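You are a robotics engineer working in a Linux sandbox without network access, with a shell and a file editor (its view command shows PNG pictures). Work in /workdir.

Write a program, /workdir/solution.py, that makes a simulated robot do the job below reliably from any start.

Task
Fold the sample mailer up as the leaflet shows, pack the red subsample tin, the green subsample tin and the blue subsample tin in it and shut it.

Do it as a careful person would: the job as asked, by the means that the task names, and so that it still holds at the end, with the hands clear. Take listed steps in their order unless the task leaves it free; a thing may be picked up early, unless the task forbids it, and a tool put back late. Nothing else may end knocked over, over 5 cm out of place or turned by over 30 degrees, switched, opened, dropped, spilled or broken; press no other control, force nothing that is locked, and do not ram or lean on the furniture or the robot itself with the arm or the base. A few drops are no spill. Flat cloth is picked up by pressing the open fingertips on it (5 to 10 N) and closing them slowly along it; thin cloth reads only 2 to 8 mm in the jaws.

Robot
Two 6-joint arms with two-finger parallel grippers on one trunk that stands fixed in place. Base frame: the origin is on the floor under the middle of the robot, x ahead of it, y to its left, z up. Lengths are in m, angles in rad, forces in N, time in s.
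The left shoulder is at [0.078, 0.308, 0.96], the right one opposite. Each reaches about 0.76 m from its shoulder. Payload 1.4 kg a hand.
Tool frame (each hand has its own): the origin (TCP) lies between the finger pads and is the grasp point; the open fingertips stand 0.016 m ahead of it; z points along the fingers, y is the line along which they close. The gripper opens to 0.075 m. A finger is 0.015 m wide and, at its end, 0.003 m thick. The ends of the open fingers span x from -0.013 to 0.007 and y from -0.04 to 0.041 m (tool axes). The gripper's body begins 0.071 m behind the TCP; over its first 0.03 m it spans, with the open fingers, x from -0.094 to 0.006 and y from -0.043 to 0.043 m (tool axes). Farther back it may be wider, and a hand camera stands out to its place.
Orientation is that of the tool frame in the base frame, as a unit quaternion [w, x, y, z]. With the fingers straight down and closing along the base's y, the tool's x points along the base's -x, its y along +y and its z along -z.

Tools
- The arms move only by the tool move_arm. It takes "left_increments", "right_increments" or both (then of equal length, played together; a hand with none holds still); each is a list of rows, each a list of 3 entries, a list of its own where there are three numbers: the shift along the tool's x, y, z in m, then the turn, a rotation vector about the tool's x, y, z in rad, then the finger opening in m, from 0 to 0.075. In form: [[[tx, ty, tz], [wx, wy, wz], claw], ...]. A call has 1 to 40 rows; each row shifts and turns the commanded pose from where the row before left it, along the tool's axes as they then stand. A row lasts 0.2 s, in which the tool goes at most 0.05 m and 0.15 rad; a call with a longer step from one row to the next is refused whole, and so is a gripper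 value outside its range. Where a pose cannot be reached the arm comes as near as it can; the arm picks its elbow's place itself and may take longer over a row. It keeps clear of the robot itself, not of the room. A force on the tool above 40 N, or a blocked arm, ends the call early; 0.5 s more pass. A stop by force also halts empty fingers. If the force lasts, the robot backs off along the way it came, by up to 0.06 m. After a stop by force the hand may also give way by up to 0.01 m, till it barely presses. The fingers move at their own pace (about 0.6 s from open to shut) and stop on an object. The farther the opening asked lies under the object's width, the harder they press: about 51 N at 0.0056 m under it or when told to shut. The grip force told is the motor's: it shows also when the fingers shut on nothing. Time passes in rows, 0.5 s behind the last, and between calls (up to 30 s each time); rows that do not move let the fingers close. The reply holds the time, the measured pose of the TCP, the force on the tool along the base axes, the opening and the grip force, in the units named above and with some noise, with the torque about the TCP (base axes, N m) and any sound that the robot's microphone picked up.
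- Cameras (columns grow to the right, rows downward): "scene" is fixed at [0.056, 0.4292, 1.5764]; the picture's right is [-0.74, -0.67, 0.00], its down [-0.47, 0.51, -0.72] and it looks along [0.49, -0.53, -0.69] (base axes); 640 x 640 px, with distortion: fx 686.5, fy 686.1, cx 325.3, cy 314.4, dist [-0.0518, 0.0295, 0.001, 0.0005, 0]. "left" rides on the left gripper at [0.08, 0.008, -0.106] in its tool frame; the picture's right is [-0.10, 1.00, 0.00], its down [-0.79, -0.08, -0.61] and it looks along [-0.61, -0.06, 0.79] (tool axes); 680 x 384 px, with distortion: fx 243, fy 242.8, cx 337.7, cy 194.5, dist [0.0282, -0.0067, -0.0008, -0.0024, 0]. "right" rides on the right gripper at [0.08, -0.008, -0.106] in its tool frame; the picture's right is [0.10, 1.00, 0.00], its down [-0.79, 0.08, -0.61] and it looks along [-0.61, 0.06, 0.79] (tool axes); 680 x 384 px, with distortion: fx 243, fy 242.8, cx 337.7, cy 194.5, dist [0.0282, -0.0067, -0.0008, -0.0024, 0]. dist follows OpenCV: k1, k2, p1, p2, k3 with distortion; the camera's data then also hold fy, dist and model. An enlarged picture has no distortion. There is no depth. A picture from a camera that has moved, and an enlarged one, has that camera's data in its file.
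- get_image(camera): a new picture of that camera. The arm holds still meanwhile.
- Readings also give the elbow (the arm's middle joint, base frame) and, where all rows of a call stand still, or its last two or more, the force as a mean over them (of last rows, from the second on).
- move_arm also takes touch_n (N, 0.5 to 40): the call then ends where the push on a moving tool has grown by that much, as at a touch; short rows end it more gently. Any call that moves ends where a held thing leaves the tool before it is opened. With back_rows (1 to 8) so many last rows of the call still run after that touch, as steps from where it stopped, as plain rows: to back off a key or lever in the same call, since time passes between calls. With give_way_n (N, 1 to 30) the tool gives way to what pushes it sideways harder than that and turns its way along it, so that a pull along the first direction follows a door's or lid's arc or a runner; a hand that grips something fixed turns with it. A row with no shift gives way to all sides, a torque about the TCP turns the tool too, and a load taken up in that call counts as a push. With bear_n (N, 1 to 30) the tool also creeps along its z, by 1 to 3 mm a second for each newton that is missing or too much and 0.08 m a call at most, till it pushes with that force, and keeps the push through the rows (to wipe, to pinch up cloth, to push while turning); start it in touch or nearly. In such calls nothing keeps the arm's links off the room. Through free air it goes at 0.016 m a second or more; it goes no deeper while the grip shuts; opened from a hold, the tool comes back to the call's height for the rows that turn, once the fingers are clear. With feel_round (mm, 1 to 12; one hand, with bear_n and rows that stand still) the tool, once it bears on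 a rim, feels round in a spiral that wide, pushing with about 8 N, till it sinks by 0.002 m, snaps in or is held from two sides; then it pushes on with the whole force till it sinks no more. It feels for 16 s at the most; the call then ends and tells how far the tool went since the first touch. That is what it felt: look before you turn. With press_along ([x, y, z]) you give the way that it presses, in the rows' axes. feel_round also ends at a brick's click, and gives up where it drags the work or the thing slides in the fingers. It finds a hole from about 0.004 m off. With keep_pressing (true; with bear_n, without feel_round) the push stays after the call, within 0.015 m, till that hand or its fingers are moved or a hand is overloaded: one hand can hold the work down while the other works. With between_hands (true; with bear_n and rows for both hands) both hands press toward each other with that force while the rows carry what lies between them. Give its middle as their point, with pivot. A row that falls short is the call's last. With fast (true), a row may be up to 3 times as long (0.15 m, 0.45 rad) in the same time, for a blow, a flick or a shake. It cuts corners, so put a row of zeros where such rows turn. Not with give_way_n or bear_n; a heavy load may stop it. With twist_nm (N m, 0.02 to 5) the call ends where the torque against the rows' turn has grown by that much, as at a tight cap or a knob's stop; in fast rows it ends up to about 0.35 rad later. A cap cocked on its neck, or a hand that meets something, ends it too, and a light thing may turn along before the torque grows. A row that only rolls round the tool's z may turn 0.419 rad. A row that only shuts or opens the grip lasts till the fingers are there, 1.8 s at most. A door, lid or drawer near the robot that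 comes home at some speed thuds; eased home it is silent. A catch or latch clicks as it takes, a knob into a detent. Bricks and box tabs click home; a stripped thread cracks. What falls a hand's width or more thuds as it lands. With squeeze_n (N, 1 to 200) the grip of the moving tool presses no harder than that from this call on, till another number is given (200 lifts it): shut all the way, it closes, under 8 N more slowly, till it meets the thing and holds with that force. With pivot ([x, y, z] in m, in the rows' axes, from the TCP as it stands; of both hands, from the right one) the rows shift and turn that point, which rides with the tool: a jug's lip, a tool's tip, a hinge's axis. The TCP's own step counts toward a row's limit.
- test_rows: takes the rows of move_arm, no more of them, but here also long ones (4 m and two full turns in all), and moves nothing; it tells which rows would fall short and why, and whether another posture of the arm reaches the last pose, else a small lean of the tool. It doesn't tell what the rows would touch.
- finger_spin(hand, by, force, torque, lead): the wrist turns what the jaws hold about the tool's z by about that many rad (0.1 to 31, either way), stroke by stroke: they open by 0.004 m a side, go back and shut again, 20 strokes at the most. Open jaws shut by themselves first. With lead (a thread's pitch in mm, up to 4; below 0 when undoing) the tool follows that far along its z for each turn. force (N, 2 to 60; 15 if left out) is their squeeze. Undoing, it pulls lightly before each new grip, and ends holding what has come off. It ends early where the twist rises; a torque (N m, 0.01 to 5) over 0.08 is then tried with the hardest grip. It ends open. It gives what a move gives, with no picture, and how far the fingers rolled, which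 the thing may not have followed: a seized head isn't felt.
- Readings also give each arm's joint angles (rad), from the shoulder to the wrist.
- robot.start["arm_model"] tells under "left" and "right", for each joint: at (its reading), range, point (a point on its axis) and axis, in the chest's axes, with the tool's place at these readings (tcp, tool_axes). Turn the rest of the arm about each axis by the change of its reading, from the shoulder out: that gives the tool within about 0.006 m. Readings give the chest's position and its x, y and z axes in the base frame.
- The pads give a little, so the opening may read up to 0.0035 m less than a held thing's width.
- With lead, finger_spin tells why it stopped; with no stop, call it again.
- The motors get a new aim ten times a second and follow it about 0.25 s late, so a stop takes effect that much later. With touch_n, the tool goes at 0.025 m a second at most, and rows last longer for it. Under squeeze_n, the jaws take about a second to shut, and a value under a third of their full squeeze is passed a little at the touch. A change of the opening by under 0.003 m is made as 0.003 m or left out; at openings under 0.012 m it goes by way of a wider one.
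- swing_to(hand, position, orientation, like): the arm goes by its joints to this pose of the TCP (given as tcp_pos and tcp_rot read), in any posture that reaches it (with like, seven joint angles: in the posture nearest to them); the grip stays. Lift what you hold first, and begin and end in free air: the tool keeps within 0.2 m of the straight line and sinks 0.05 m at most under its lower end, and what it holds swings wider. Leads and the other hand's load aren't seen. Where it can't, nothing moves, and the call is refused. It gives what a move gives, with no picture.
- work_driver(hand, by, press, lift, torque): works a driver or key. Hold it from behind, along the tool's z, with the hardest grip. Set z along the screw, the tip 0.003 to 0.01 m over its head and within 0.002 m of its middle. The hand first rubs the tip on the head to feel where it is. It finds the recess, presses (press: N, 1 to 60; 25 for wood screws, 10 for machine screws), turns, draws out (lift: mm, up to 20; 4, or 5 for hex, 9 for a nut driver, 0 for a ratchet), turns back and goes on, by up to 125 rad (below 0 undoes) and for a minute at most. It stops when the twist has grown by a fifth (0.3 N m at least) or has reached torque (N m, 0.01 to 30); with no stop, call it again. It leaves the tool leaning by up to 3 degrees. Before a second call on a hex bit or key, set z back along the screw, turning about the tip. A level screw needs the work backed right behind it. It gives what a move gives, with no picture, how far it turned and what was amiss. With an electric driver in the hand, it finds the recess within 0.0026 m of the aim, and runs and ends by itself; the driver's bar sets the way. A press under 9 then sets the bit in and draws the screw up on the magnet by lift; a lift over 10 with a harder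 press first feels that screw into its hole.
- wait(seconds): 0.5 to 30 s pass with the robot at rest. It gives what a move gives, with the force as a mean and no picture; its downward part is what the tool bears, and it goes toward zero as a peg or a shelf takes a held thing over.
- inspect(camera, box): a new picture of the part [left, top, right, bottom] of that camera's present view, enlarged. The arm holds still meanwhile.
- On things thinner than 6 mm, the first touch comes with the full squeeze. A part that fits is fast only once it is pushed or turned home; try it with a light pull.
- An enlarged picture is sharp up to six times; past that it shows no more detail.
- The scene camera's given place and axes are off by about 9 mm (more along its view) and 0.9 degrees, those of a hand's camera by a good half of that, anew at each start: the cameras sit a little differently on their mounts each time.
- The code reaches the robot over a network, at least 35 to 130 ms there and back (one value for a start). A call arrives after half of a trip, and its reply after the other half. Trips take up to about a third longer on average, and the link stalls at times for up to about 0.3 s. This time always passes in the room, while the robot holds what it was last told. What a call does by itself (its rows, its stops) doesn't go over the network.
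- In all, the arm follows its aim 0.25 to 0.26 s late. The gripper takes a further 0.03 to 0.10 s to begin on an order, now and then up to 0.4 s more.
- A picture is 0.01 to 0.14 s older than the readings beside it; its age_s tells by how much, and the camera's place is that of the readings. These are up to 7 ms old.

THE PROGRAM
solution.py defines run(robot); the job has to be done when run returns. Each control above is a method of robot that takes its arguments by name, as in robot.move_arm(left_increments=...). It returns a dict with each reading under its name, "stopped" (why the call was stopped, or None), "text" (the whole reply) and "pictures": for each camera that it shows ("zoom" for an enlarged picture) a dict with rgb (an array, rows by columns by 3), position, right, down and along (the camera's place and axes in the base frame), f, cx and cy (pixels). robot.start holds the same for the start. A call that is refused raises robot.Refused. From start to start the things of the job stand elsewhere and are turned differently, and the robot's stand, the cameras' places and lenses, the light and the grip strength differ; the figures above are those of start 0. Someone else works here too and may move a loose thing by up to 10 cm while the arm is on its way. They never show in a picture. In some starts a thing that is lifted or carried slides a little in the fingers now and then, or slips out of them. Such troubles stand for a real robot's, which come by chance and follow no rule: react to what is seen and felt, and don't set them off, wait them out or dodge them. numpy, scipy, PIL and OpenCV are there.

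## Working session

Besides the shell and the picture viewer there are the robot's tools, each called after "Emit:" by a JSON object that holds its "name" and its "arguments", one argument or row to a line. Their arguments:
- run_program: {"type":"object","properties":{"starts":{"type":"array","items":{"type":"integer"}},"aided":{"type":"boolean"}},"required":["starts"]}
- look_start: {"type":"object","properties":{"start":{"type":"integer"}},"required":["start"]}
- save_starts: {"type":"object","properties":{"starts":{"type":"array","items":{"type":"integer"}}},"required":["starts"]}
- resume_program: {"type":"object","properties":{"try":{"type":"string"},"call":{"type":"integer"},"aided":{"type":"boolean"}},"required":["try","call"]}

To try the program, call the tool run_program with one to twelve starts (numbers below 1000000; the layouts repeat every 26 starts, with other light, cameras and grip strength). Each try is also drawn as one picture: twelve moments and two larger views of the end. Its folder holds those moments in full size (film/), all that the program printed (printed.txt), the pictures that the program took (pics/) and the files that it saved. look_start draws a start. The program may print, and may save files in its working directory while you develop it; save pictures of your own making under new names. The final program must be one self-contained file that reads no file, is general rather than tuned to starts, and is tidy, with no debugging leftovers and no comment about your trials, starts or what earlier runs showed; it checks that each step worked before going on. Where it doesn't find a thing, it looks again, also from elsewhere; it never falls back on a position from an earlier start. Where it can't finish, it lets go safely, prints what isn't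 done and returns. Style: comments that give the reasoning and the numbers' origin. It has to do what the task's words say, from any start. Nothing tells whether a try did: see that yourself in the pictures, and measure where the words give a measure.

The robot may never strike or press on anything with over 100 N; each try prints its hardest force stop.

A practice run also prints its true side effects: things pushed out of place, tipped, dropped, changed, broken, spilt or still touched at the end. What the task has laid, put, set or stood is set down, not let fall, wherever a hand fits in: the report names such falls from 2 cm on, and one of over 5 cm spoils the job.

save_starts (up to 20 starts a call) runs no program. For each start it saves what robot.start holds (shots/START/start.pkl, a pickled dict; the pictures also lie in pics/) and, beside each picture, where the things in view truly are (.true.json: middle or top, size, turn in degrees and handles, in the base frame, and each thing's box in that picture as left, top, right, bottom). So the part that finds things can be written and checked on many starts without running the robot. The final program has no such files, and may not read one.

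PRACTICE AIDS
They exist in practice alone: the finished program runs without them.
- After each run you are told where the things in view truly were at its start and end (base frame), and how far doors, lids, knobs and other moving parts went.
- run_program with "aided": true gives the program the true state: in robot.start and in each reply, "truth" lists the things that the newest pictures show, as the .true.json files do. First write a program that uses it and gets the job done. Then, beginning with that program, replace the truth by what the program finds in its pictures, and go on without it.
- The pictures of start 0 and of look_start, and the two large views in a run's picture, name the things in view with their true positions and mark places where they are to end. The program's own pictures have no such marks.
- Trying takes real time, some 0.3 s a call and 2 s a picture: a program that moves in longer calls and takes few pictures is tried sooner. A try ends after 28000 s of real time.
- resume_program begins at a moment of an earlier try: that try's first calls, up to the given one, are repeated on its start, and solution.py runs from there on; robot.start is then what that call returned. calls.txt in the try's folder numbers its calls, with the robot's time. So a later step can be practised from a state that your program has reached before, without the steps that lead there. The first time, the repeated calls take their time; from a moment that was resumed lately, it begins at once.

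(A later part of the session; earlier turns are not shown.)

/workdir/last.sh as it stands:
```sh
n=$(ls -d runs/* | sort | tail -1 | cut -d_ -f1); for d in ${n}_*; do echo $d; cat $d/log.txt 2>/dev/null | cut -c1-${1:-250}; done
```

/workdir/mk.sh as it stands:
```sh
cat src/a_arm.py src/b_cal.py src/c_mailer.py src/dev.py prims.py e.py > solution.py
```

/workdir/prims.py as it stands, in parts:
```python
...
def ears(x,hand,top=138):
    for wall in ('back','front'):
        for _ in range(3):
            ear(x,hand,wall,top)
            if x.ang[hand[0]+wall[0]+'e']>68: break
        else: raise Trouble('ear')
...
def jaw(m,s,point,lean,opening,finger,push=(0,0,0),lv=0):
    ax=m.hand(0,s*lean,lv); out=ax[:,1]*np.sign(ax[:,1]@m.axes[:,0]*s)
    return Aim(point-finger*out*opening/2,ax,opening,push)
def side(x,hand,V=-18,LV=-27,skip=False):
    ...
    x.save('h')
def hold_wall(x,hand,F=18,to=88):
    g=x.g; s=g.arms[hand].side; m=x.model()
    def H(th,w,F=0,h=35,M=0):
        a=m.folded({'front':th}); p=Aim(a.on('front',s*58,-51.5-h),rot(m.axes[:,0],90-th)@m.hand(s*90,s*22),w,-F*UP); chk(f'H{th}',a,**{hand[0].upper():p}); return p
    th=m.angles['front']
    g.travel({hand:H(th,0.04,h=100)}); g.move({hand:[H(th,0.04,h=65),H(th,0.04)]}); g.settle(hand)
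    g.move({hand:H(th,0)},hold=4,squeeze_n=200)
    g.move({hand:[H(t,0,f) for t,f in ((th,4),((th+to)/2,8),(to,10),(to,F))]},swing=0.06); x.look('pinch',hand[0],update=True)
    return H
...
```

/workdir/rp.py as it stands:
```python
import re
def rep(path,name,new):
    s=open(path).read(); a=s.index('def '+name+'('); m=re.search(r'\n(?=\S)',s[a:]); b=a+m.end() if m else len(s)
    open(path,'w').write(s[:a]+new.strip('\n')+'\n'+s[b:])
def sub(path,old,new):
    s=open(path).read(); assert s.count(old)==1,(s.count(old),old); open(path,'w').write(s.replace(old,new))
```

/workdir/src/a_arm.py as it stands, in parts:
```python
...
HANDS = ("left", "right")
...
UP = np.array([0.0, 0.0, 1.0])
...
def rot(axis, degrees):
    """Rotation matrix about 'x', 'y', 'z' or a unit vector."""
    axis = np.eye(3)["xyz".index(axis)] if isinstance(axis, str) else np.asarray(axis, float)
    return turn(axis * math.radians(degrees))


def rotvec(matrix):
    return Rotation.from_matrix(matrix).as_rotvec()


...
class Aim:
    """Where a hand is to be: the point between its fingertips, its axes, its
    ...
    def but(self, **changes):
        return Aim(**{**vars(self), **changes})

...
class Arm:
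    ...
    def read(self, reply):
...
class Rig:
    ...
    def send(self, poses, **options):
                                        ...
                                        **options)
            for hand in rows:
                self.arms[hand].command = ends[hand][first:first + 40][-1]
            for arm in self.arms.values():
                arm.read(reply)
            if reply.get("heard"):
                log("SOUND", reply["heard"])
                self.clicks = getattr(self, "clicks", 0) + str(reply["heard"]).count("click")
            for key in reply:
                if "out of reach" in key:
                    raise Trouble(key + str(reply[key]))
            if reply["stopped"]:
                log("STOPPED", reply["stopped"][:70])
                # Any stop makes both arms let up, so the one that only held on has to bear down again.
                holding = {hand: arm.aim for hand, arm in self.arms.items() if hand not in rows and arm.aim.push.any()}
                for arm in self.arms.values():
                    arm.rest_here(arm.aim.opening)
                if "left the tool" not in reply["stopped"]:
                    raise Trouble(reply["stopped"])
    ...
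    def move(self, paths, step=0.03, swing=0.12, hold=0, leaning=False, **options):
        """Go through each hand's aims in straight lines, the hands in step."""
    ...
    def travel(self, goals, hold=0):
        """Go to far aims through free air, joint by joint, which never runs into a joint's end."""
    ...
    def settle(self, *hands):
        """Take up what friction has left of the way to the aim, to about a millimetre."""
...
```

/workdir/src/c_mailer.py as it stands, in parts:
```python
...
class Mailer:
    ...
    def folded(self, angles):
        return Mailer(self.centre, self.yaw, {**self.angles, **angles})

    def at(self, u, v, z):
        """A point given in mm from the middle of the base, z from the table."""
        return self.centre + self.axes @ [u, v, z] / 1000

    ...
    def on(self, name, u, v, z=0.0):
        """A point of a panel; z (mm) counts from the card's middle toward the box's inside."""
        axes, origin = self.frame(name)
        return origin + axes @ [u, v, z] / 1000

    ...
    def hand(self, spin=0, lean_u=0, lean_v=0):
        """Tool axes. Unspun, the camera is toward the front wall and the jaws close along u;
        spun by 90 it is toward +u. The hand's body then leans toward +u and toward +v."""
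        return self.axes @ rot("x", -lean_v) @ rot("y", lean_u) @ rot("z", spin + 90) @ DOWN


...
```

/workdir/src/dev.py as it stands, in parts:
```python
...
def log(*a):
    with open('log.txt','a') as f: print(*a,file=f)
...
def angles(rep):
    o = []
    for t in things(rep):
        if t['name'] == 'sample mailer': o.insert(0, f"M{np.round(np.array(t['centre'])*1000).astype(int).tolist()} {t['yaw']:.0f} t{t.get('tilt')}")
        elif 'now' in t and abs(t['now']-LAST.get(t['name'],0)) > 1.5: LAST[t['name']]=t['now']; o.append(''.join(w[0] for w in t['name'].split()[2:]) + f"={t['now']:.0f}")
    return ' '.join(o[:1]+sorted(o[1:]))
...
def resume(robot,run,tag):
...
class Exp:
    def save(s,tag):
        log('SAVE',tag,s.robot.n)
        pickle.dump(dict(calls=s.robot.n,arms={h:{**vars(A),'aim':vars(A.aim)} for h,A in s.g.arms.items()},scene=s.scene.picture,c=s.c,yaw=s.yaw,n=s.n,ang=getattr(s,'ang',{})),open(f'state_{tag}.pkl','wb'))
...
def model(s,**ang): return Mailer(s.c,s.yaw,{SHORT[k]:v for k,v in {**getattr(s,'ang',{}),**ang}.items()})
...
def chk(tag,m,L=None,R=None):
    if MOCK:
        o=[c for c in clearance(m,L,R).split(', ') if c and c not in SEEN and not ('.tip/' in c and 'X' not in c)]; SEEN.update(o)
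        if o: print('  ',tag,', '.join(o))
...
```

```bash
cd /workdir && cat > /tmp/n.py <<'E'
def latch(x,hand,V=-18,LV=-27,h=13,sq=30):
    g=x.g; arm=g.arms[hand]; s=arm.side; x.look('b',hand[0],update=True); m=x.model(); c0=getattr(g,'clicks',0)
    def C(z,opening,F): return jaw(m,s,m.at(s*94.6,V,z),0,max(opening,0.0095),1,-F*UP,LV).but(opening=opening)
    def Ro(lean,F):
        a=math.radians(lean); d=(h+9.5*math.sin(a))/math.cos(a); w=9.5*math.cos(a)+d*math.sin(a)
        p=jaw(m,s,m.at(s*85.1,V,61-d),-lean,w/1000,-1,-F*UP,LV).but(opening=0); chk(lean,m,**{hand[0].upper():p,HANDS[s<0][0].upper():g.arms[HANDS[s<0]].aim}); return p
    def look(t): x.look(t,hand[0]); log('   ',[x.ang.get(hand[0]+k) for k in ('ow','wt','iw')], np.round(np.degrees(rotvec(arm.axes@arm.aim.axes.T))@m.axes,1))
    g.move({hand:C(38,0.026,1)},step=0.002,swing=0.05)
    g.move({hand:C(61-h,0.014,0)},step=0.002); look('14')
    g.move({hand:Ro(0,0)},hold=6,squeeze_n=sq); look('shut')
    for lean in (10,20,30):
        g.move({hand:Ro(lean,8)},swing=0.04); look(f'roll {lean}')
        if getattr(g,'clicks',0)>c0: break
    g.move({hand:Ro(0,0)},swing=0.08)
    g.move({hand:arm.aim.but(opening=0.03)},hold=2,squeeze_n=200); g.move({hand:arm.aim.but(tip=arm.aim.tip+0.055*UP)},step=0.02); look('out')
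E
python3 -c "
from rp import *
rep('prims.py','latch',open('/tmp/n.py').read())"
sh mk.sh && python3 mock.py 15
```

```text
   0 L.tip/front X8, L.fing/front 3, R.tip/right front ear X5, R.tip/right top X17, R.tip/right inner X13
   10 R.tip/right front ear X4, R.tip/right top X10, R.tip/right inner X14, LR wrist 18
   20 R.tip/right top X3, R.tip/right inner X15, LR wrist 1
   30 R.tip/right top X1, R.tip/right inner X17
15 ok 9 14
```

Emit:
{"name": "resume_program", "arguments": {
  "try": "066_start15",
  "call": 214,
  "aided": true
}}

```text
start 15: the program ran to its end; ended at 330 s after 14 calls; force stops 0; side effects: mailer front is still touched; picture: runs/072_start15/film.png
truly, at the start (base frame, m): sample mailer middle [0.427, -0.042, 0.741], turned -97.0 degrees; subsample tin middle [0.498, 0.216, 0.749], turned -120.0 degrees; sample mailer inside top [0.431, -0.042, 0.743], turned -97.0 degrees; subsample tin middle [0.609, 0.157, 0.749], turned -179.0 degrees; subsample tin middle [0.563, -0.313, 0.749], turned -100.0 degrees; sample mailer left front ear middle [0.361, 0.079, 0.741], turned to -0.0 degrees (shut 90.0, open 0.0); sample mailer left inner wall middle [0.448, 0.144, 0.741], turned to -0.0 degrees (shut 90.0, open 0.0); sample mailer left wall top middle [0.445, 0.112, 0.741], turned to -0.0 degrees (shut 90.0, open 0.0); sample mailer left outer wall middle [0.441, 0.08, 0.741], turned to -0.0 degrees (shut 90.0, open 0.0); sample mailer right front ear middle [0.336, -0.144, 0.741], turned to -0.0 degrees (shut 90.0, open 0.0); sample mailer front wall middle [0.347, -0.032, 0.741], turned to 0.0 degrees (shut 90.0, open 0.0); sample mailer right outer wall middle [0.413, -0.163, 0.741], turned to -0.0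 degrees (shut 90.0, open 0.0); sample mailer left back ear middle [0.518, 0.061, 0.741], turned to 0.0 degrees (shut 90.0, open 0.0); sample mailer right wall top middle [0.409, -0.195, 0.741], turned to -0.0 degrees (shut 90.0, open 0.0); sample mailer right inner wall middle [0.406, -0.227, 0.741], turned to -0.0 degrees (shut 90.0, open 0.0); sample mailer right back ear middle [0.493, -0.162, 0.741], turned to 0.0 degrees (shut 90.0, open 0.0)
truly, at the end (base frame, m): sample mailer middle [0.433, -0.041, 0.742], turned -95.0 degrees; sample mailer inside top [0.437, -0.042, 0.743], turned -95.0 degrees; subsample tin middle [0.609, 0.157, 0.749], turned -179.0 degrees; subsample tin middle [0.563, -0.313, 0.749], turned -100.0 degrees; sample mailer left front ear middle [0.391, 0.075, 0.769], turned to 0.0 degrees (shut 90.0, open 0.0); sample mailer right inner wall middle [0.424, -0.143, 0.803], turned to 64.7 degrees (shut 90.0, open 0.0); sample mailer front wall middle [0.381, -0.037, 0.77], turned to 88.8 degrees (shut 90.0, open 0.0); sample mailer right lid wing middle [0.483, -0.149, 0.85], turned to -3.4 degrees (shut 90.0, open 0.0); sample mailer right wall top middle [0.422, -0.17, 0.79], turned to 44.9 degrees (shut 90.0, open 0.0); sample mailer left outer wall middle [0.444, 0.081, 0.742], turned to 0.7 degrees (shut 90.0, open 0.0); sample mailer right front ear middle [0.395, -0.13, 0.77], turned to 85.4 degrees (shut 90.0, open 0.0); sample mailer right outer wall middle [0.423, -0.152, 0.764], turned to 51.5 degrees (shut 90.0, open 0.0); sample mailer right back ear middle [0.456, -0.136, 0.77], turned to 83.4 degrees (shut 90.0, open 0.0); sample mailer left wall top middle [0.447, 0.113, 0.742], turned to -0.7 degrees (shut 90.0, open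 0.0); sample mailer lid middle [0.491, -0.046, 0.849], turned to 0.7 degrees (shut 90.0, open 0.0); sample mailer left back ear middle [0.508, 0.062, 0.768], turned to -32.0 degrees (shut 90.0, open 0.0)
truly, parts that move: sample mailer left front ear turns from 90 (shut) to 0 (open) degrees: -0 at the start, -0 to -0 on the way, 0 at the end; sample mailer left inner wall turns from 90 (shut) to 0 (open) degrees: -0 at the start, -0 to -0 on the way, -0 at the end; sample mailer left wall top turns from 90 (shut) to 0 (open) degrees: -0 at the start, -0.7 to -0 on the way, -0.7 at the end; sample mailer left outer wall turns from 90 (shut) to 0 (open) degrees: -0 at the start, -0 to 0.7 on the way, 0.7 at the end; sample mailer right front ear turns from 90 (shut) to 0 (open) degrees: -0 at the start, -0 to 90 on the way, 85.4 at the end; sample mailer front wall turns from 90 (shut) to 0 (open) degrees: 0 at the start, 0 to 89 on the way, 88.8 at the end; sample mailer right outer wall turns from 90 (shut) to 0 (open) degrees: -0 at the start, -0 to 90.4 on the way, 51.5 at the end; sample mailer left back ear turns from 90 (shut) to 0 (open) degrees: 0 at the start, -32 to 0 on the way, -32 at the end
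```

```bash
cd /workdir && sh last.sh 200
```

```text
runs/072_start15
b | r e[-0 3 0] w34.3 g1 F[-2 -1 3] P[1.8 -2.9 -2.9] | M[435, -41, 741] -94 t0 bw=84 fw=88 lbe=-32 rbe=89 rfe=89 riw=69 rlw=-3 row=86 rwt=69
14 | r e[3 -3 -5] w13.3 g3 F[-3 4 -3] P[0.0 0.0 0.0] | M[434, -41, 742] -95 t0 riw=100 row=89
    [89.0, 68.5, 99.9] [-0.6  0.4  0.1]
shut | r e[2 -3 -5] w8.7 g27 F[-5 5 -0] P[0.0 0.0 0.0] | M[434, -41, 742] -95 t0 riw=112
    [90.0, 68.4, 111.6] [-0.7  0.4  0.1]
roll 10 | r e[0 -1 -1] w10.4 g34 F[6 -3 9] P[0.0 0.0 -8.0] | M[434, -41, 742] -95 t0 riw=103 rwt=77
    [90.4, 76.9, 103.4] [-1.4  1.1  1.6]
SOUND click
roll 20 | r e[-0 -1 -1] w12.3 g33 F[9 -4 10] P[0.0 0.0 -8.0] | M[433, -41, 741] -95 t0 riw=98 rwt=82
    [90.4, 82.1, 98.3] [-2.   5.6  3. ]
out | r e[6 4 6] w30.2 g0 F[1 -1 -3] P[0.0 0.0 0.0] | M[433, -41, 742] -95 t0 rbe=83 rfe=85 riw=65 row=52 rwt=45
   bw~86
    [51.5, 44.9, 64.7] [0.9 4.3 2. ]
SAVE j 228
```

```bash
cd /workdir && cat > /tmp/n.py <<'E'
def latch(x,hand,V=-18,LV=-27,h=14,sq=30):
    g=x.g; arm=g.arms[hand]; s=arm.side; x.look('b',hand[0],update=True); m=x.model(); c0=getattr(g,'clicks',0)
    def Ro(lean,F,gap=0):
        a=math.radians(abs(lean)); d=(h+9.5*math.sin(a))/math.cos(a) if lean>0 else h; w=9.5*math.cos(a)+d*math.sin(a)+gap
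        p=jaw(m,s,m.at(s*(85.1-gap/2 if lean>0 else 94.6+gap/2),V,61-d),-lean,w/1000,-1 if lean>0 else 1,-F*UP,LV).but(opening=w/1000 if gap else 0)
        chk(lean,m,**{hand[0].upper():p,HANDS[s<0][0].upper():g.arms[HANDS[s<0]].aim}); return p
    def look(t): x.look(t,hand[0]); log('   ',[x.ang.get(hand[0]+k) for k in ('ow','wt','iw')], np.round(np.degrees(rotvec(arm.axes@arm.aim.axes.T))@m.axes,1))
    p=Ro(-8,0,3); g.move({hand:[jaw(m,s,m.at(s*94.6,V,38),8,0.026,1,-UP,LV),p]},step=0.002,swing=0.05); look('14')
    g.move({hand:Ro(-8,0)},hold=6,squeeze_n=sq); look('shut')
    for lean in (14,20,26):
        g.move({hand:Ro(lean,8)},swing=0.04); look(f'roll {lean}')
        if getattr(g,'clicks',0)>c0: break
    g.move({hand:arm.aim.but(opening=0.026,push=np.zeros(3))},hold=2,squeeze_n=200); look('open')
    p=Ro(0,0,18); g.move({hand:[p,p.but(tip=p.tip+0.05*UP)]},step=0.02); look('out')
E
python3 -c "
from rp import *
rep('prims.py','latch',open('/tmp/n.py').read())"
sh mk.sh && python3 mock.py 15
```

```text
   -8 L.tip/front X8, L.fing/front 3, R.tip/right outer X8, R.tip/right top X2, R.tip/right inner X18
   -8 R.tip/right front ear X5, R.tip/right outer X0, R.tip/right top X17, R.tip/right inner X11
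   14 R.tip/right front ear X3, R.tip/right top X7, R.tip/right inner X15, LR wrist 6
   20 R.tip/right front ear X4, R.tip/right top X4, R.tip/right inner X16, LR wrist 1
   26 R.tip/right top X1, R.tip/right inner X17
   0 R.tip/right inner X23
15 ok 7 13
```

Emit:
{"name": "resume_program", "arguments": {
  "try": "066_start15",
  "call": 214,
  "aided": true
}}

```text
start 15: the program ran to its end; ended at 331 s after 15 calls; force stops 0; side effects: mailer front is still touched; picture: runs/073_start15/film.png
truly, at the start (base frame, m): sample mailer middle [0.427, -0.042, 0.741], turned -97.0 degrees; subsample tin middle [0.498, 0.216, 0.749], turned -120.0 degrees; sample mailer inside top [0.431, -0.042, 0.743], turned -97.0 degrees; subsample tin middle [0.609, 0.157, 0.749], turned -179.0 degrees; subsample tin middle [0.563, -0.313, 0.749], turned -100.0 degrees; sample mailer left front ear middle [0.361, 0.079, 0.741], turned to -0.0 degrees (shut 90.0, open 0.0); sample mailer left inner wall middle [0.448, 0.144, 0.741], turned to -0.0 degrees (shut 90.0, open 0.0); sample mailer left wall top middle [0.445, 0.112, 0.741], turned to -0.0 degrees (shut 90.0, open 0.0); sample mailer left outer wall middle [0.441, 0.08, 0.741], turned to -0.0 degrees (shut 90.0, open 0.0); sample mailer right front ear middle [0.336, -0.144, 0.741], turned to -0.0 degrees (shut 90.0, open 0.0); sample mailer front wall middle [0.347, -0.032, 0.741], turned to 0.0 degrees (shut 90.0, open 0.0); sample mailer right outer wall middle [0.413, -0.163, 0.741], turned to -0.0 degrees (shut 90.0, open 0.0); sample mailer left back ear middle [0.518, 0.061, 0.741], turned to 0.0 degrees (shut 90.0, open 0.0); sample mailer right wall top middle [0.409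, -0.195, 0.741], turned to -0.0 degrees (shut 90.0, open 0.0); sample mailer right inner wall middle [0.406, -0.227, 0.741], turned to -0.0 degrees (shut 90.0, open 0.0); sample mailer right back ear middle [0.493, -0.162, 0.741], turned to 0.0 degrees (shut 90.0, open 0.0)
truly, at the end (base frame, m): sample mailer middle [0.434, -0.041, 0.741], turned -95.0 degrees; sample mailer inside top [0.438, -0.041, 0.743], turned -95.0 degrees; subsample tin middle [0.609, 0.157, 0.749], turned -179.0 degrees; subsample tin middle [0.563, -0.313, 0.749], turned -100.0 degrees; sample mailer left front ear middle [0.391, 0.075, 0.769], turned to 0.0 degrees (shut 90.0, open 0.0); sample mailer right inner wall middle [0.425, -0.144, 0.805], turned to 63.1 degrees (shut 90.0, open 0.0); sample mailer front wall middle [0.382, -0.037, 0.77], turned to 88.9 degrees (shut 90.0, open 0.0); sample mailer right wall top middle [0.423, -0.17, 0.79], turned to 41.9 degrees (shut 90.0, open 0.0); sample mailer right lid wing middle [0.487, -0.149, 0.849], turned to -3.4 degrees (shut 90.0, open 0.0); sample mailer left outer wall middle [0.444, 0.081, 0.742], turned to 0.7 degrees (shut 90.0, open 0.0); sample mailer right front ear middle [0.397, -0.13, 0.769], turned to 85.5 degrees (shut 90.0, open 0.0); sample mailer right outer wall middle [0.425, -0.152, 0.764], turned to 51.4 degrees (shut 90.0, open 0.0); sample mailer right back ear middle [0.458, -0.136, 0.771], turned to 82.0 degrees (shut 90.0, open 0.0); sample mailer left wall top middle [0.447, 0.113, 0.742], turned to -0.7 degrees (shut 90.0, open 0.0); sample mailer left back ear middle [0.509, 0.062, 0.768], turned to -32.0 degrees (shut 90.0, open 0.0); sample mailer back wall middle [0.488, -0.045, 0.771], turned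 to 84.6 degrees (shut 90.0, open 0.0)
truly, parts that move: sample mailer left front ear turns from 90 (shut) to 0 (open) degrees: -0 at the start, -0 to -0 on the way, 0 at the end; sample mailer left inner wall turns from 90 (shut) to 0 (open) degrees: -0 at the start, -0 to -0 on the way, -0 at the end; sample mailer left wall top turns from 90 (shut) to 0 (open) degrees: -0 at the start, -0.7 to -0 on the way, -0.7 at the end; sample mailer left outer wall turns from 90 (shut) to 0 (open) degrees: -0 at the start, -0 to 0.7 on the way, 0.7 at the end; sample mailer right front ear turns from 90 (shut) to 0 (open) degrees: -0 at the start, -0 to 90 on the way, 85.5 at the end; sample mailer front wall turns from 90 (shut) to 0 (open) degrees: 0 at the start, 0 to 89 on the way, 88.9 at the end; sample mailer right outer wall turns from 90 (shut) to 0 (open) degrees: -0 at the start, -0 to 90.4 on the way, 51.4 at the end; sample mailer left back ear turns from 90 (shut) to 0 (open) degrees: 0 at the start, -32 to 0 on the way, -32 at the end
```

```bash
cd /workdir && sh last.sh 200
```

```text
runs/073_start15
b | r e[-0 3 0] w34.3 g1 F[-2 -1 3] P[1.8 -2.9 -2.9] | M[435, -41, 741] -94 t0 bw=84 fw=88 lbe=-32 rbe=89 rfe=89 riw=69 rlw=-3 row=86 rwt=69
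14 | r e[1 -2 -5] w14.7 g4 F[-4 5 -5] P[0.0 0.0 0.0] | M[434, -41, 742] -95 t1 riw=92 row=89 rwt=73
    [88.6, 72.7, 91.5] [-0.3  0.4  0.2]
shut | r e[2 -2 -4] w11.3 g26 F[-5 4 -4] P[0.0 0.0 0.0] | M[434, -41, 742] -95 t1 riw=98
    [89.2, 74.1, 98.2] [-0.4  0.4  0.2]
roll 14 | r e[0 -1 1] w11.6 g32 F[6 -3 10] P[0.0 0.0 -8.0] | M[434, -41, 741] -95 t0 riw=112 row=90 rwt=68
    [90.4, 67.8, 112.1] [-1.2  1.   1.2]
roll 20 | r e[-0 -1 1] w12.0 g34 F[8 -5 10] P[0.0 -0.0 -8.0] | M[434, -41, 741] -95 t0 riw=110 rwt=70
    [90.4, 69.8, 110.3] [-1.6  5.5  3. ]
roll 26 | r e[-1 -0 2] w12.0 g34 F[8 -4 11] P[-0.0 0.0 -8.0] | M[434, -41, 741] -95 t0
    [90.4, 69.8, 110.2] [-1.6 10.7  5.4]
open | r e[1 -5 -9] w26.3 g1 F[-1 -2 -4] P[0.0 0.0 0.0] | M[434, -41, 742] -95 t0 riw=104 rwt=66
    [89.3, 66.1, 104.2] [-2.   9.4  4. ]
out | r e[16 3 6] w26.0 g0 F[-1 -1 -2] P[0.0 0.0 0.0] | M[434, -41, 741] -95 t0 rbe=82 rfe=86 riw=63 row=51 rwt=42
    [51.4, 41.9, 63.1] [0.2 8.1 4.4]
SAVE j 229
```

```bash
cd /workdir && cat > /tmp/n.py <<'E'
def latch(x,hand,V=-18,LV=-27,h=14,sq=30):
    g=x.g; arm=g.arms[hand]; s=arm.side; x.look('b',hand[0],update=True); m=x.model(); c0=getattr(g,'clicks',0)
    def Ro(lean,F,gap=0):
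        a=math.radians(abs(lean)); d=(h+9.5*math.sin(a))/math.cos(a) if lean>0 else h; w=9.5*math.cos(a)+d*math.sin(a)+gap
        p=jaw(m,s,m.at(s*(85.1-gap/2 if lean>0 else 94.6+gap/2),V,61-d),-lean,w/1000,-1 if lean>0 else 1,-F*UP,LV).but(opening=w/1000 if gap else 0)
        chk(lean,m,**{hand[0].upper():p,HANDS[s<0][0].upper():g.arms[HANDS[s<0]].aim}); return p
    def look(t): x.look(t,hand[0]); log('   ',[x.ang.get(hand[0]+k) for k in ('ow','wt','iw')], np.round(np.degrees(rotvec(arm.axes@arm.aim.axes.T))@m.axes,1))
    p=Ro(0,0,4); g.move({hand:[jaw(m,s,m.at(s*94.6,V,38),0,0.026,1,-UP,LV),p]},step=0.002,swing=0.05); look('14')
    g.move({hand:Ro(0,0)},hold=6,squeeze_n=sq); look('shut')
    for lean in (14,19,24,29):
        g.move({hand:Ro(lean,8)},swing=0.04); look(f'roll {lean}')
        if getattr(g,'clicks',0)>c0: break
    g.move({hand:arm.aim.but(opening=0.026,push=np.zeros(3))},hold=2,squeeze_n=200); look('open')
    p=Ro(0,0,18); g.move({hand:[p,p.but(tip=p.tip+0.05*UP)]},step=0.02); look('out')
E
python3 - <<'E'
from rp import *
rep('prims.py','latch',open('/tmp/n.py').read())
sub('src/a_arm.py','''            for key in reply:
''','''            for key in reply:
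                if not key.startswith(("left_", "right_", "stopped", "text", "time", "chest", "heard", "truth", "pictures")): log("KEY", key, str(reply[key])[:200])
''')
E
cat > e.py <<'E'
def run(robot):
    x=resume(robot,'066','h'); a=x.g.arms['left'].aim; x.move(L=a.but(axes=rot(x.M[:,1],-10)@a.axes),swing=0.05); latch(x,'right'); x.save('j')
E
sh mk.sh && python3 mock.py 15
```

```text
   0 L.tip/front X8, L.fing/front X9, R.tip/right outer X5, R.tip/right top X20, R.tip/right inner X18
   0 R.tip/right front ear X5, R.tip/right top X18, R.tip/right inner X14
   14 R.tip/right front ear X3, R.tip/right top X7, R.tip/right inner X15
   19 R.tip/right front ear X4, R.tip/right top X4, R.tip/right inner X16, LR wrist 14
   24 R.tip/right top X3, R.tip/right inner X17, LR wrist 2
   29 R.tip/right top X1, LR wrist 1
   0 R.tip/right inner X23
15 ok 9 16
```

Emit:
{"name": "resume_program", "arguments": {
  "try": "066_start15",
  "call": 214,
  "aided": true
}}

```text
start 15: the program ran to its end; ended at 329 s after 12 calls; force stops 0; side effects: mailer front is still touched; picture: runs/074_start15/film.png
truly, at the start (base frame, m): sample mailer middle [0.427, -0.042, 0.741], turned -97.0 degrees; subsample tin middle [0.498, 0.216, 0.749], turned -120.0 degrees; sample mailer inside top [0.431, -0.042, 0.743], turned -97.0 degrees; subsample tin middle [0.609, 0.157, 0.749], turned -179.0 degrees; subsample tin middle [0.563, -0.313, 0.749], turned -100.0 degrees; sample mailer left front ear middle [0.361, 0.079, 0.741], turned to -0.0 degrees (shut 90.0, open 0.0); sample mailer left inner wall middle [0.448, 0.144, 0.741], turned to -0.0 degrees (shut 90.0, open 0.0); sample mailer left wall top middle [0.445, 0.112, 0.741], turned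 to -0.0 degrees (shut 90.0, open 0.0); sample mailer left outer wall middle [0.441, 0.08, 0.741], turned to -0.0 degrees (shut 90.0, open 0.0); sample mailer right front ear middle [0.336, -0.144, 0.741], turned to -0.0 degrees (shut 90.0, open 0.0); sample mailer front wall middle [0.347, -0.032, 0.741], turned to 0.0 degrees (shut 90.0, open 0.0); sample mailer right outer wall middle [0.413, -0.163, 0.741], turned to -0.0 degrees (shut 90.0, open 0.0); sample mailer left back ear middle [0.518, 0.061, 0.741], turned to 0.0 degrees (shut 90.0, open 0.0); sample mailer right wall top middle [0.409, -0.195, 0.741], turned to -0.0 degrees (shut 90.0, open 0.0); sample mailer right inner wall middle [0.406, -0.227, 0.741], turned to -0.0 degrees (shut 90.0, open 0.0); sample mailer right back ear middle [0.493, -0.162, 0.741], turned to 0.0 degrees (shut 90.0, open 0.0)
truly, at the end (base frame, m): sample mailer middle [0.432, -0.041, 0.742], turned -96.0 degrees; sample mailer inside top [0.436, -0.041, 0.743], turned -96.0 degrees; subsample tin middle [0.609, 0.157, 0.749], turned -179.0 degrees; subsample tin middle [0.563, -0.313, 0.749], turned -100.0 degrees; sample mailer left front ear middle [0.391, 0.077, 0.769], turned to 0.0 degrees (shut 90.0, open 0.0); sample mailer right wall top middle [0.422, -0.13, 0.8], turned to 83.9 degrees (shut 90.0, open 0.0); sample mailer front wall middle [0.379, -0.035, 0.77], turned to 86.8 degrees (shut 90.0, open 0.0); sample mailer right lid wing middle [0.476, -0.149, 0.85], turned to -3.4 degrees (shut 90.0, open 0.0); sample mailer right inner wall middle [0.423, -0.127, 0.772], turned to 95.3 degrees (shut 90.0, open 0.0); sample mailer right front ear middle [0.392, -0.127, 0.77], turned to 89.4 degrees (shut 90.0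, open 0.0); sample mailer right outer wall middle [0.422, -0.134, 0.771], turned to 89.5 degrees (shut 90.0, open 0.0); sample mailer left outer wall middle [0.444, 0.081, 0.742], turned to 1.0 degrees (shut 90.0, open 0.0); sample mailer right back ear middle [0.452, -0.133, 0.77], turned to 89.4 degrees (shut 90.0, open 0.0); sample mailer left wall top middle [0.448, 0.113, 0.743], turned to -0.7 degrees (shut 90.0, open 0.0); sample mailer lid middle [0.485, -0.046, 0.85], turned to 0.8 degrees (shut 90.0, open 0.0); sample mailer left back ear middle [0.507, 0.061, 0.769], turned to -32.0 degrees (shut 90.0, open 0.0)
truly, parts that move: sample mailer left front ear turns from 90 (shut) to 0 (open) degrees: -0 at the start, -0 to -0 on the way, 0 at the end; sample mailer left inner wall turns from 90 (shut) to 0 (open) degrees: -0 at the start, -0 to -0 on the way, -0 at the end; sample mailer left wall top turns from 90 (shut) to 0 (open) degrees: -0 at the start, -0.7 to -0 on the way, -0.7 at the end; sample mailer left outer wall turns from 90 (shut) to 0 (open) degrees: -0 at the start, -0 to 1.2 on the way, 1 at the end; sample mailer right front ear turns from 90 (shut) to 0 (open) degrees: -0 at the start, -0 to 90 on the way, 89.4 at the end; sample mailer front wall turns from 90 (shut) to 0 (open) degrees: 0 at the start, 0 to 88.5 on the way, 86.8 at the end; sample mailer right outer wall turns from 90 (shut) to 0 (open) degrees: -0 at the start, -0 to 90.4 on the way, 89.5 at the end; sample mailer left back ear turns from 90 (shut) to 0 (open) degrees: 0 at the start, -32 to 0 on the way, -32 at the end
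```

```bash
cd /workdir && sh last.sh 300
```

```text
runs/074_start15
KEY left joints allow a turn about the tool's z of [1.047, -3.142]
b | r e[1 1 -1] w34.3 g1 F[-2 1 3] P[1.8 -2.9 -2.9] | M[434, -41, 742] -95 t0 bw=84 fw=86 lbe=-32 rbe=89 rfe=89 riw=72 rlw=-3 row=86 rwt=69
KEY right joints allow a turn about the tool's z of [1.571, -2.618]
14 | r e[1 -2 -3] w13.8 g3 F[-4 6 -4] P[0.0 0.0 0.0] | M[432, -42, 743] -96 t1 riw=92 row=89 rwt=76
    [88.9, 76.1, 91.9] [-0.4  0.7  0.3]
KEY right joints allow a turn about the tool's z of [1.571, -2.618]
shut | r e[1 -2 -3] w8.8 g30 F[-4 4 -5] P[0.0 0.0 0.0] | M[432, -42, 743] -96 t1 riw=111 rwt=69
    [90.0, 68.7, 111.3] [-0.6  0.8  0.4]
SOUND click
KEY right joints allow a turn about the tool's z of [1.396, -0.698]
roll 14 | r e[0 -2 -3] w12.0 g33 F[8 -3 9] P[0.0 -0.0 -8.0] | M[431, -41, 742] -96 t0 riw=95 rwt=85
    [90.4, 85.3, 95.2] [-1.9  1.3  1.7]
KEY right joints allow a turn about the tool's z of [1.396, -0.698]
open | r e[4 -1 -9] w26.0 g0 F[1 -0 -4] P[0.0 0.0 0.0] | M[432, -41, 742] -96 t0 bw=88
    [89.5, 83.9, 95.3] [-1.  -0.5 -0.7]
KEY right joints allow a turn about the tool's z of [1.571, -2.618]
out | r e[-1 5 4] w26.0 g0 F[-0 -1 -2] P[0.0 0.0 0.0] | M[432, -41, 742] -96 t0
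   bw~89
    [89.5, 83.9, 95.3] [1.1 1.1 0.3]
SAVE j 226
```

```bash
cd /workdir && python3 - <<'E'
from rp import *
sub('src/a_arm.py','("left_", "right_", "stopped"','("left", "right", "stopped"')
rep('prims.py','hold_wall','''
def hold_wall(x,hand,F=18,to=88,u=62,lean=28):
    g=x.g; s=g.arms[hand].side; m=x.model()
    def H(th,w,F=0,h=35,M=0):
        a=m.folded({'front':th}); p=Aim(a.on('front',s*u,-51.5-h),rot(m.axes[:,0],90-th)@m.hand(s*90,s*lean),w,-F*UP); chk(f'H{th}',a,**{hand[0].upper():p}); return p
    th=m.angles['front']
    g.travel({hand:H(th,0.03,h=100)}); g.move({hand:[H(th,0.03,h=65),H(th,0.03)]}); g.settle(hand)
    g.move({hand:H(th,0)},hold=4,squeeze_n=200)
    g.move({hand:[H(t,0,f) for t,f in ((th,4),((th+to)/2,8),(to,10),(to,F))]},swing=0.06); x.look('pinch',hand[0],update=True)
    return H
def let_go(x,hand):
    g=x.g; s=g.arms[hand].side; a=g.arms[hand].aim.but(push=np.zeros(3))
    g.move({hand:a}); g.move({hand:a.but(opening=0.025)},hold=1); a=a.but(opening=0.025)
    g.move({hand:[a.but(tip=a.tip+0.05*UP),a.but(tip=a.tip+0.06*UP+0.16*s*x.M[:,0]-0.03*x.M[:,1])]})
''')
E
cat > e.py <<'E'
def run(robot):
    x=resume(robot,'074','j'); g=x.g; a=g.arms['right'].aim; x.move(R=a.but(tip=a.tip+0.06*x.M[:,0]+0.02*UP))
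    let_go(x,'left'); x.look('free',update=True); hold_wall(x,'right'); x.save('k')
    ears(x,'left'); x.save('l'); side(x,'left'); latch(x,'left'); x.save('m'); let_go(x,'right'); x.look('done',update=True); x.save('n')
E
sh mk.sh && python3 mock.py 15
```

```text
   H86.8 R.fing/right top 5, R.fing/right inner 4
   H86.8 R.tip/front X9, R.fing/front X10
   left back ear -32.0 L.fing/left back ear 6, R.tip/front X8, R.fing/front X4
   left back ear -32.0 L.fing/left back ear 0
   left back ear -30.0 L.fing/left back ear 1
   left back ear -16.0 L.fing/left back ear 2
   left back ear -14.0 L.fing/left back ear 3
   left back ear -10.0 L.fing/left back ear 4
   left back ear 4.0 L.fing/left back ear 5
   left back ear 88.0 L.body/left wing 6
   left back ear 90.0 L.body/left wing 5
   left back ear 92.0 L.body/left wing 4
   left back ear 94.0 L.body/left wing 3
   left front ear 134.0 L.fing/left front ear 6
   left front ear 138.0 L.fing/left front ear 5
   0 L.tip/left inner X9
   2.0 L.tip/left inner X8
   4.0 L.tip/left inner X7
   6.0 L.tip/left inner X6
   22.0 L.tip/left inner X10
   24.0 L.tip/left inner X13
   26.0 L.tip/left inner X15
   28.0 L.tip/left inner X16
   30.0 L.tip/left inner X19
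   34.0 L.tip/left inner X20
   36.0 L.tip/left inner X21
   38.0 L.tip/left inner X22
   40.0 L.tip/left inner X23
   44.0 L.tip/left inner X24
   46.0 L.tip/left inner X25
   50.0 L.tip/left inner X26
   84.0 L.tip/left inner X0
   94.0 L.tip/left inner X1
   B67.0 L.tip/left inner X2
   B122.0 L.tip/left inner X27
   B124.0 L.tip/left inner X28
   B132.0 L.tip/left inner X29
   B142.0 L.tip/left inner X30
   0 L.tip/left front ear X4
   14 L.tip/left front ear X3, LR body 22
   19 L.body/lid 6, LR wrist 8
   24 L.body/lid 4, LR body 1
   29 L.body/lid 2
15 ok 72 107
```

Emit:
{"name": "resume_program", "arguments": {
  "try": "074_start15",
  "call": 226,
  "aided": true
}}

```text
start 15: the program ran to its end; ended at 477 s after 111 calls; force stops 0; side effects: none; picture: runs/075_start15/film.png
truly, at the start (base frame, m): sample mailer middle [0.427, -0.042, 0.741], turned -97.0 degrees; subsample tin middle [0.498, 0.216, 0.749], turned -120.0 degrees; sample mailer inside top [0.431, -0.042, 0.743], turned -97.0 degrees; subsample tin middle [0.609, 0.157, 0.749], turned -179.0 degrees; subsample tin middle [0.563, -0.313, 0.749], turned -100.0 degrees; sample mailer left front ear middle [0.361, 0.079, 0.741], turned to -0.0 degrees (shut 90.0, open 0.0); sample mailer left inner wall middle [0.448, 0.144, 0.741], turned to -0.0 degrees (shut 90.0, open 0.0); sample mailer left wall top middle [0.445, 0.112, 0.741], turned to -0.0 degrees (shut 90.0, open 0.0); sample mailer left outer wall middle [0.441, 0.08, 0.741], turned to -0.0 degrees (shut 90.0, open 0.0); sample mailer right front ear middle [0.336, -0.144, 0.741], turned to -0.0 degrees (shut 90.0, open 0.0); sample mailer front wall middle [0.347, -0.032, 0.741], turned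 to 0.0 degrees (shut 90.0, open 0.0); sample mailer right outer wall middle [0.413, -0.163, 0.741], turned to -0.0 degrees (shut 90.0, open 0.0); sample mailer left back ear middle [0.518, 0.061, 0.741], turned to 0.0 degrees (shut 90.0, open 0.0); sample mailer right wall top middle [0.409, -0.195, 0.741], turned to -0.0 degrees (shut 90.0, open 0.0); sample mailer right inner wall middle [0.406, -0.227, 0.741], turned to -0.0 degrees (shut 90.0, open 0.0); sample mailer right back ear middle [0.493, -0.162, 0.741], turned to 0.0 degrees (shut 90.0, open 0.0)
truly, at the end (base frame, m): sample mailer middle [0.438, -0.04, 0.741], turned -95.0 degrees; subsample tin middle [0.498, 0.216, 0.749], turned -120.0 degrees; sample mailer inside top [0.442, -0.04, 0.743], turned -95.0 degrees; subsample tin middle [0.609, 0.157, 0.749], turned -179.0 degrees; subsample tin middle [0.563, -0.313, 0.749], turned -100.0 degrees; sample mailer left inner wall middle [0.447, 0.064, 0.803], turned to 75.4 degrees (shut 90.0, open 0.0); sample mailer left lid wing middle [0.5, 0.058, 0.85], turned to 0.3 degrees (shut 90.0, open 0.0); sample mailer left front ear middle [0.416, 0.054, 0.769], turned to 85.5 degrees (shut 90.0, open 0.0); sample mailer left outer wall middle [0.447, 0.071, 0.764], turned to 51.1 degrees (shut 90.0, open 0.0); sample mailer left back ear middle [0.475, 0.049, 0.769], turned to 85.4 degrees (shut 90.0, open 0.0); sample mailer lid middle [0.491, -0.044, 0.849], turned to 0.3 degrees (shut 90.0, open 0.0); sample mailer front wall middle [0.386, -0.036, 0.77], turned to 89.0 degrees (shut 90.0, open 0.0); sample mailer tuck flap middle [0.493, -0.045, 0.925], turned to -1.0 degrees (shut 90.0, open 0.0); sample mailer back wall middle [0.49, -0.044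, 0.771], turned to 88.9 degrees (shut 90.0, open 0.0); sample mailer right wall top middle [0.43, -0.13, 0.8], turned to 83.8 degrees (shut 90.0, open 0.0); sample mailer right outer wall middle [0.43, -0.133, 0.771], turned to 89.5 degrees (shut 90.0, open 0.0)
truly, parts that move: sample mailer left front ear turns from 90 (shut) to 0 (open) degrees: -0 at the start, -0 to 132.4 on the way, 85.5 at the end; sample mailer left inner wall turns from 90 (shut) to 0 (open) degrees: -0 at the start, -0 to 133.6 on the way, 75.4 at the end; sample mailer left wall top turns from 90 (shut) to 0 (open) degrees: -0 at the start, -0.7 to 60.1 on the way, 32.9 at the end; sample mailer left outer wall turns from 90 (shut) to 0 (open) degrees: -0 at the start, -0 to 90.5 on the way, 51.1 at the end; sample mailer right front ear turns from 90 (shut) to 0 (open) degrees: -0 at the start, -0 to 90 on the way, 89.4 at the end; sample mailer front wall turns from 90 (shut) to 0 (open) degrees: 0 at the start, 0 to 89.4 on the way, 89 at the end; sample mailer right outer wall turns from 90 (shut) to 0 (open) degrees: -0 at the start, -0 to 90.4 on the way, 89.5 at the end; sample mailer left back ear turns from 90 (shut) to 0 (open) degrees: 0 at the start, -32 to 135.6 on the way, 85.4 at the end
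```

```bash
cd /workdir && sh last.sh 200
```

```text
runs/075_start15
free | l e[-1 -2 -1] w24.6 g0 F[-0 5 -1] P[0.0 0.0 0.0] | r e[3 -1 2] w26.0 g0 F[-3 3 -1] P[0.0 0.0 0.0] | M[434, -42, 741] -95 t0 liw=13 rbe=89 rfe=89 riw=95 rlw=-3 row=90 rwt=84
   bw~89
pinch | r e[3 3 4] w2.6 g54 F[0 -2 23] P[0.0 0.0 -18.0] | M[435, -46, 742] -97 t0 bw=88 fw=89
SAVE k 238
left back ear | l e[1 1 0] w0.0 g42 F[-2 -5 3] P[0.7 1.6 -0.2] | M[435, -45, 742] -96 t0 lbe=95
   bw~90
rest | l e[-1 2 -0] w0.0 g42 F[1 -1 -4] P[0.0 0.0 0.0] | M[435, -45, 742] -96 t0 lbe=54
   bw~90
left back ear | l e[1 1 3] w0.0 g42 F[-3 -5 3] P[-0.8 2.5 0.4] | M[436, -45, 742] -96 t0 lbe=136
   bw~90
rest | l e[1 5 5] w0.0 g41 F[1 -1 -4] P[0.0 0.0 0.0] | M[436, -45, 742] -96 t0 lbe=79
   bw~90
left front ear | l e[-3 -3 -3] w0.0 g42 F[-1 7 -3] P[-0.7 0.6 -0.2] | M[436, -45, 742] -96 t0 lfe=132
rest | l e[-0 3 1] w0.0 g42 F[1 -0 -4] P[0.0 0.0 0.0] | M[436, -45, 742] -96 t0 lfe=77
   bw~90
SAVE l 272
28 | l e[0 -0 1] w36.1 g1 F[-4 6 -2] P[0.7 0.1 1.6] | M[437, -46, 742] -96 t0 liw=34 low=21 lwt=13
   bw~90
92 | l e[-1 -1 -2] w36.0 g0 F[-4 -6 2] P[-0.6 0.4 0.0] | M[437, -46, 742] -96 t0 lfe=90 liw=27 low=90 lwt=9
   bw~89
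62 | l e[3 -1 2] w35.9 g0 F[-3 -2 5] P[-0.1 -0.7 -1.8] | M[437, -46, 741] -96 t0 lbe=90 liw=40
   bw~89
upright | l e[7 -3 -0] w0.0 g42 F[-3 -3 2] P[0.2 -0.9 -2.8] | M[437, -45, 742] -96 t0 liw=45
   bw~89
open | l e[13 -3 -0] w44.5 g0 F[4 5 2] P[0.3 -1.2 -3.1] | M[437, -45, 742] -96 t0 liw=49 low=89
   bw~89
SAVE g 305
138 | l e[4 -2 0] w34.1 g2 F[2 -2 4] P[-3.7 -1.5 -3.5] | M[438, -45, 742] -96 t0 liw=108 low=84 lwt=25
SAVE h 316
b | l e[4 -2 0] w34.1 g2 F[2 -2 4] P[-3.7 -1.5 -3.5] | M[438, -45, 742] -96 t0
14 | l e[4 -4 -7] w14.4 g7 F[5 6 -1] P[0.0 0.0 0.0] | M[438, -45, 742] -96 t0 liw=134 low=90 lwt=27
    [90.4, 26.8, 133.5] [-1.1 -0.6 -0.2]
shut | l e[2 -4 -7] w10.7 g25 F[4 6 -1] P[0.0 0.0 0.0] | M[437, -45, 742] -96 t0 liw=129 lwt=40
    [90.5, 40.0, 129.4] [-1.2 -0.6 -0.2]
roll 14 | l e[3 -6 -7] w11.7 g33 F[-7 -3 7] P[0.0 -0.0 -8.0] | M[437, -44, 742] -95 t0 liw=120 lwt=59
    [90.5, 59.0, 120.5] [-2.7 -1.3 -1.4]
roll 19 | l e[3 -6 -6] w13.7 g34 F[-8 -3 9] P[0.0 0.0 -8.0] | M[436, -44, 742] -95 t0
    [90.5, 60.1, 119.5] [-3.  -1.8 -1.4]
roll 24 | l e[3 -6 -6] w13.7 g34 F[-8 -3 8] P[0.0 -0.0 -8.0] | M[436, -44, 742] -95 t0
    [90.4, 60.1, 119.5] [-2.9 -6.2 -3.4]
roll 29 | l e[3 -6 -5] w13.7 g34 F[-7 -3 7] P[0.0 -0.0 -8.0] | M[436, -44, 742] -95 t0
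    [90.4, 60.1, 119.5] [ -3.  -10.5  -5.4]
open | l e[1 -7 -6] w25.7 g1 F[1 0 -3] P[0.0 0.0 0.0] | M[436, -44, 742] -95 t0 liw=117 lwt=48
    [89.6, 48.3, 117.4] [-2.2 -9.4 -4.4]
out | l e[-16 2 7] w25.7 g0 F[1 -1 -3] P[0.0 0.0 0.0] | M[437, -44, 742] -95 t0 lbe=85 lfe=86 liw=76 low=52
   bw~90
    [51.5, 48.3, 75.6] [-0.8 -9.  -4.4]
SAVE m 333
done | l e[-18 -1 7] w25.7 g0 F[1 -0 -3] P[0.0 0.0 0.0] | r e[4 -0 -1] w24.6 g0 F[-1 4 -0] P[0.0 0.0 0.0] | M[438, -40, 741] -95 t0
SAVE n 337
```

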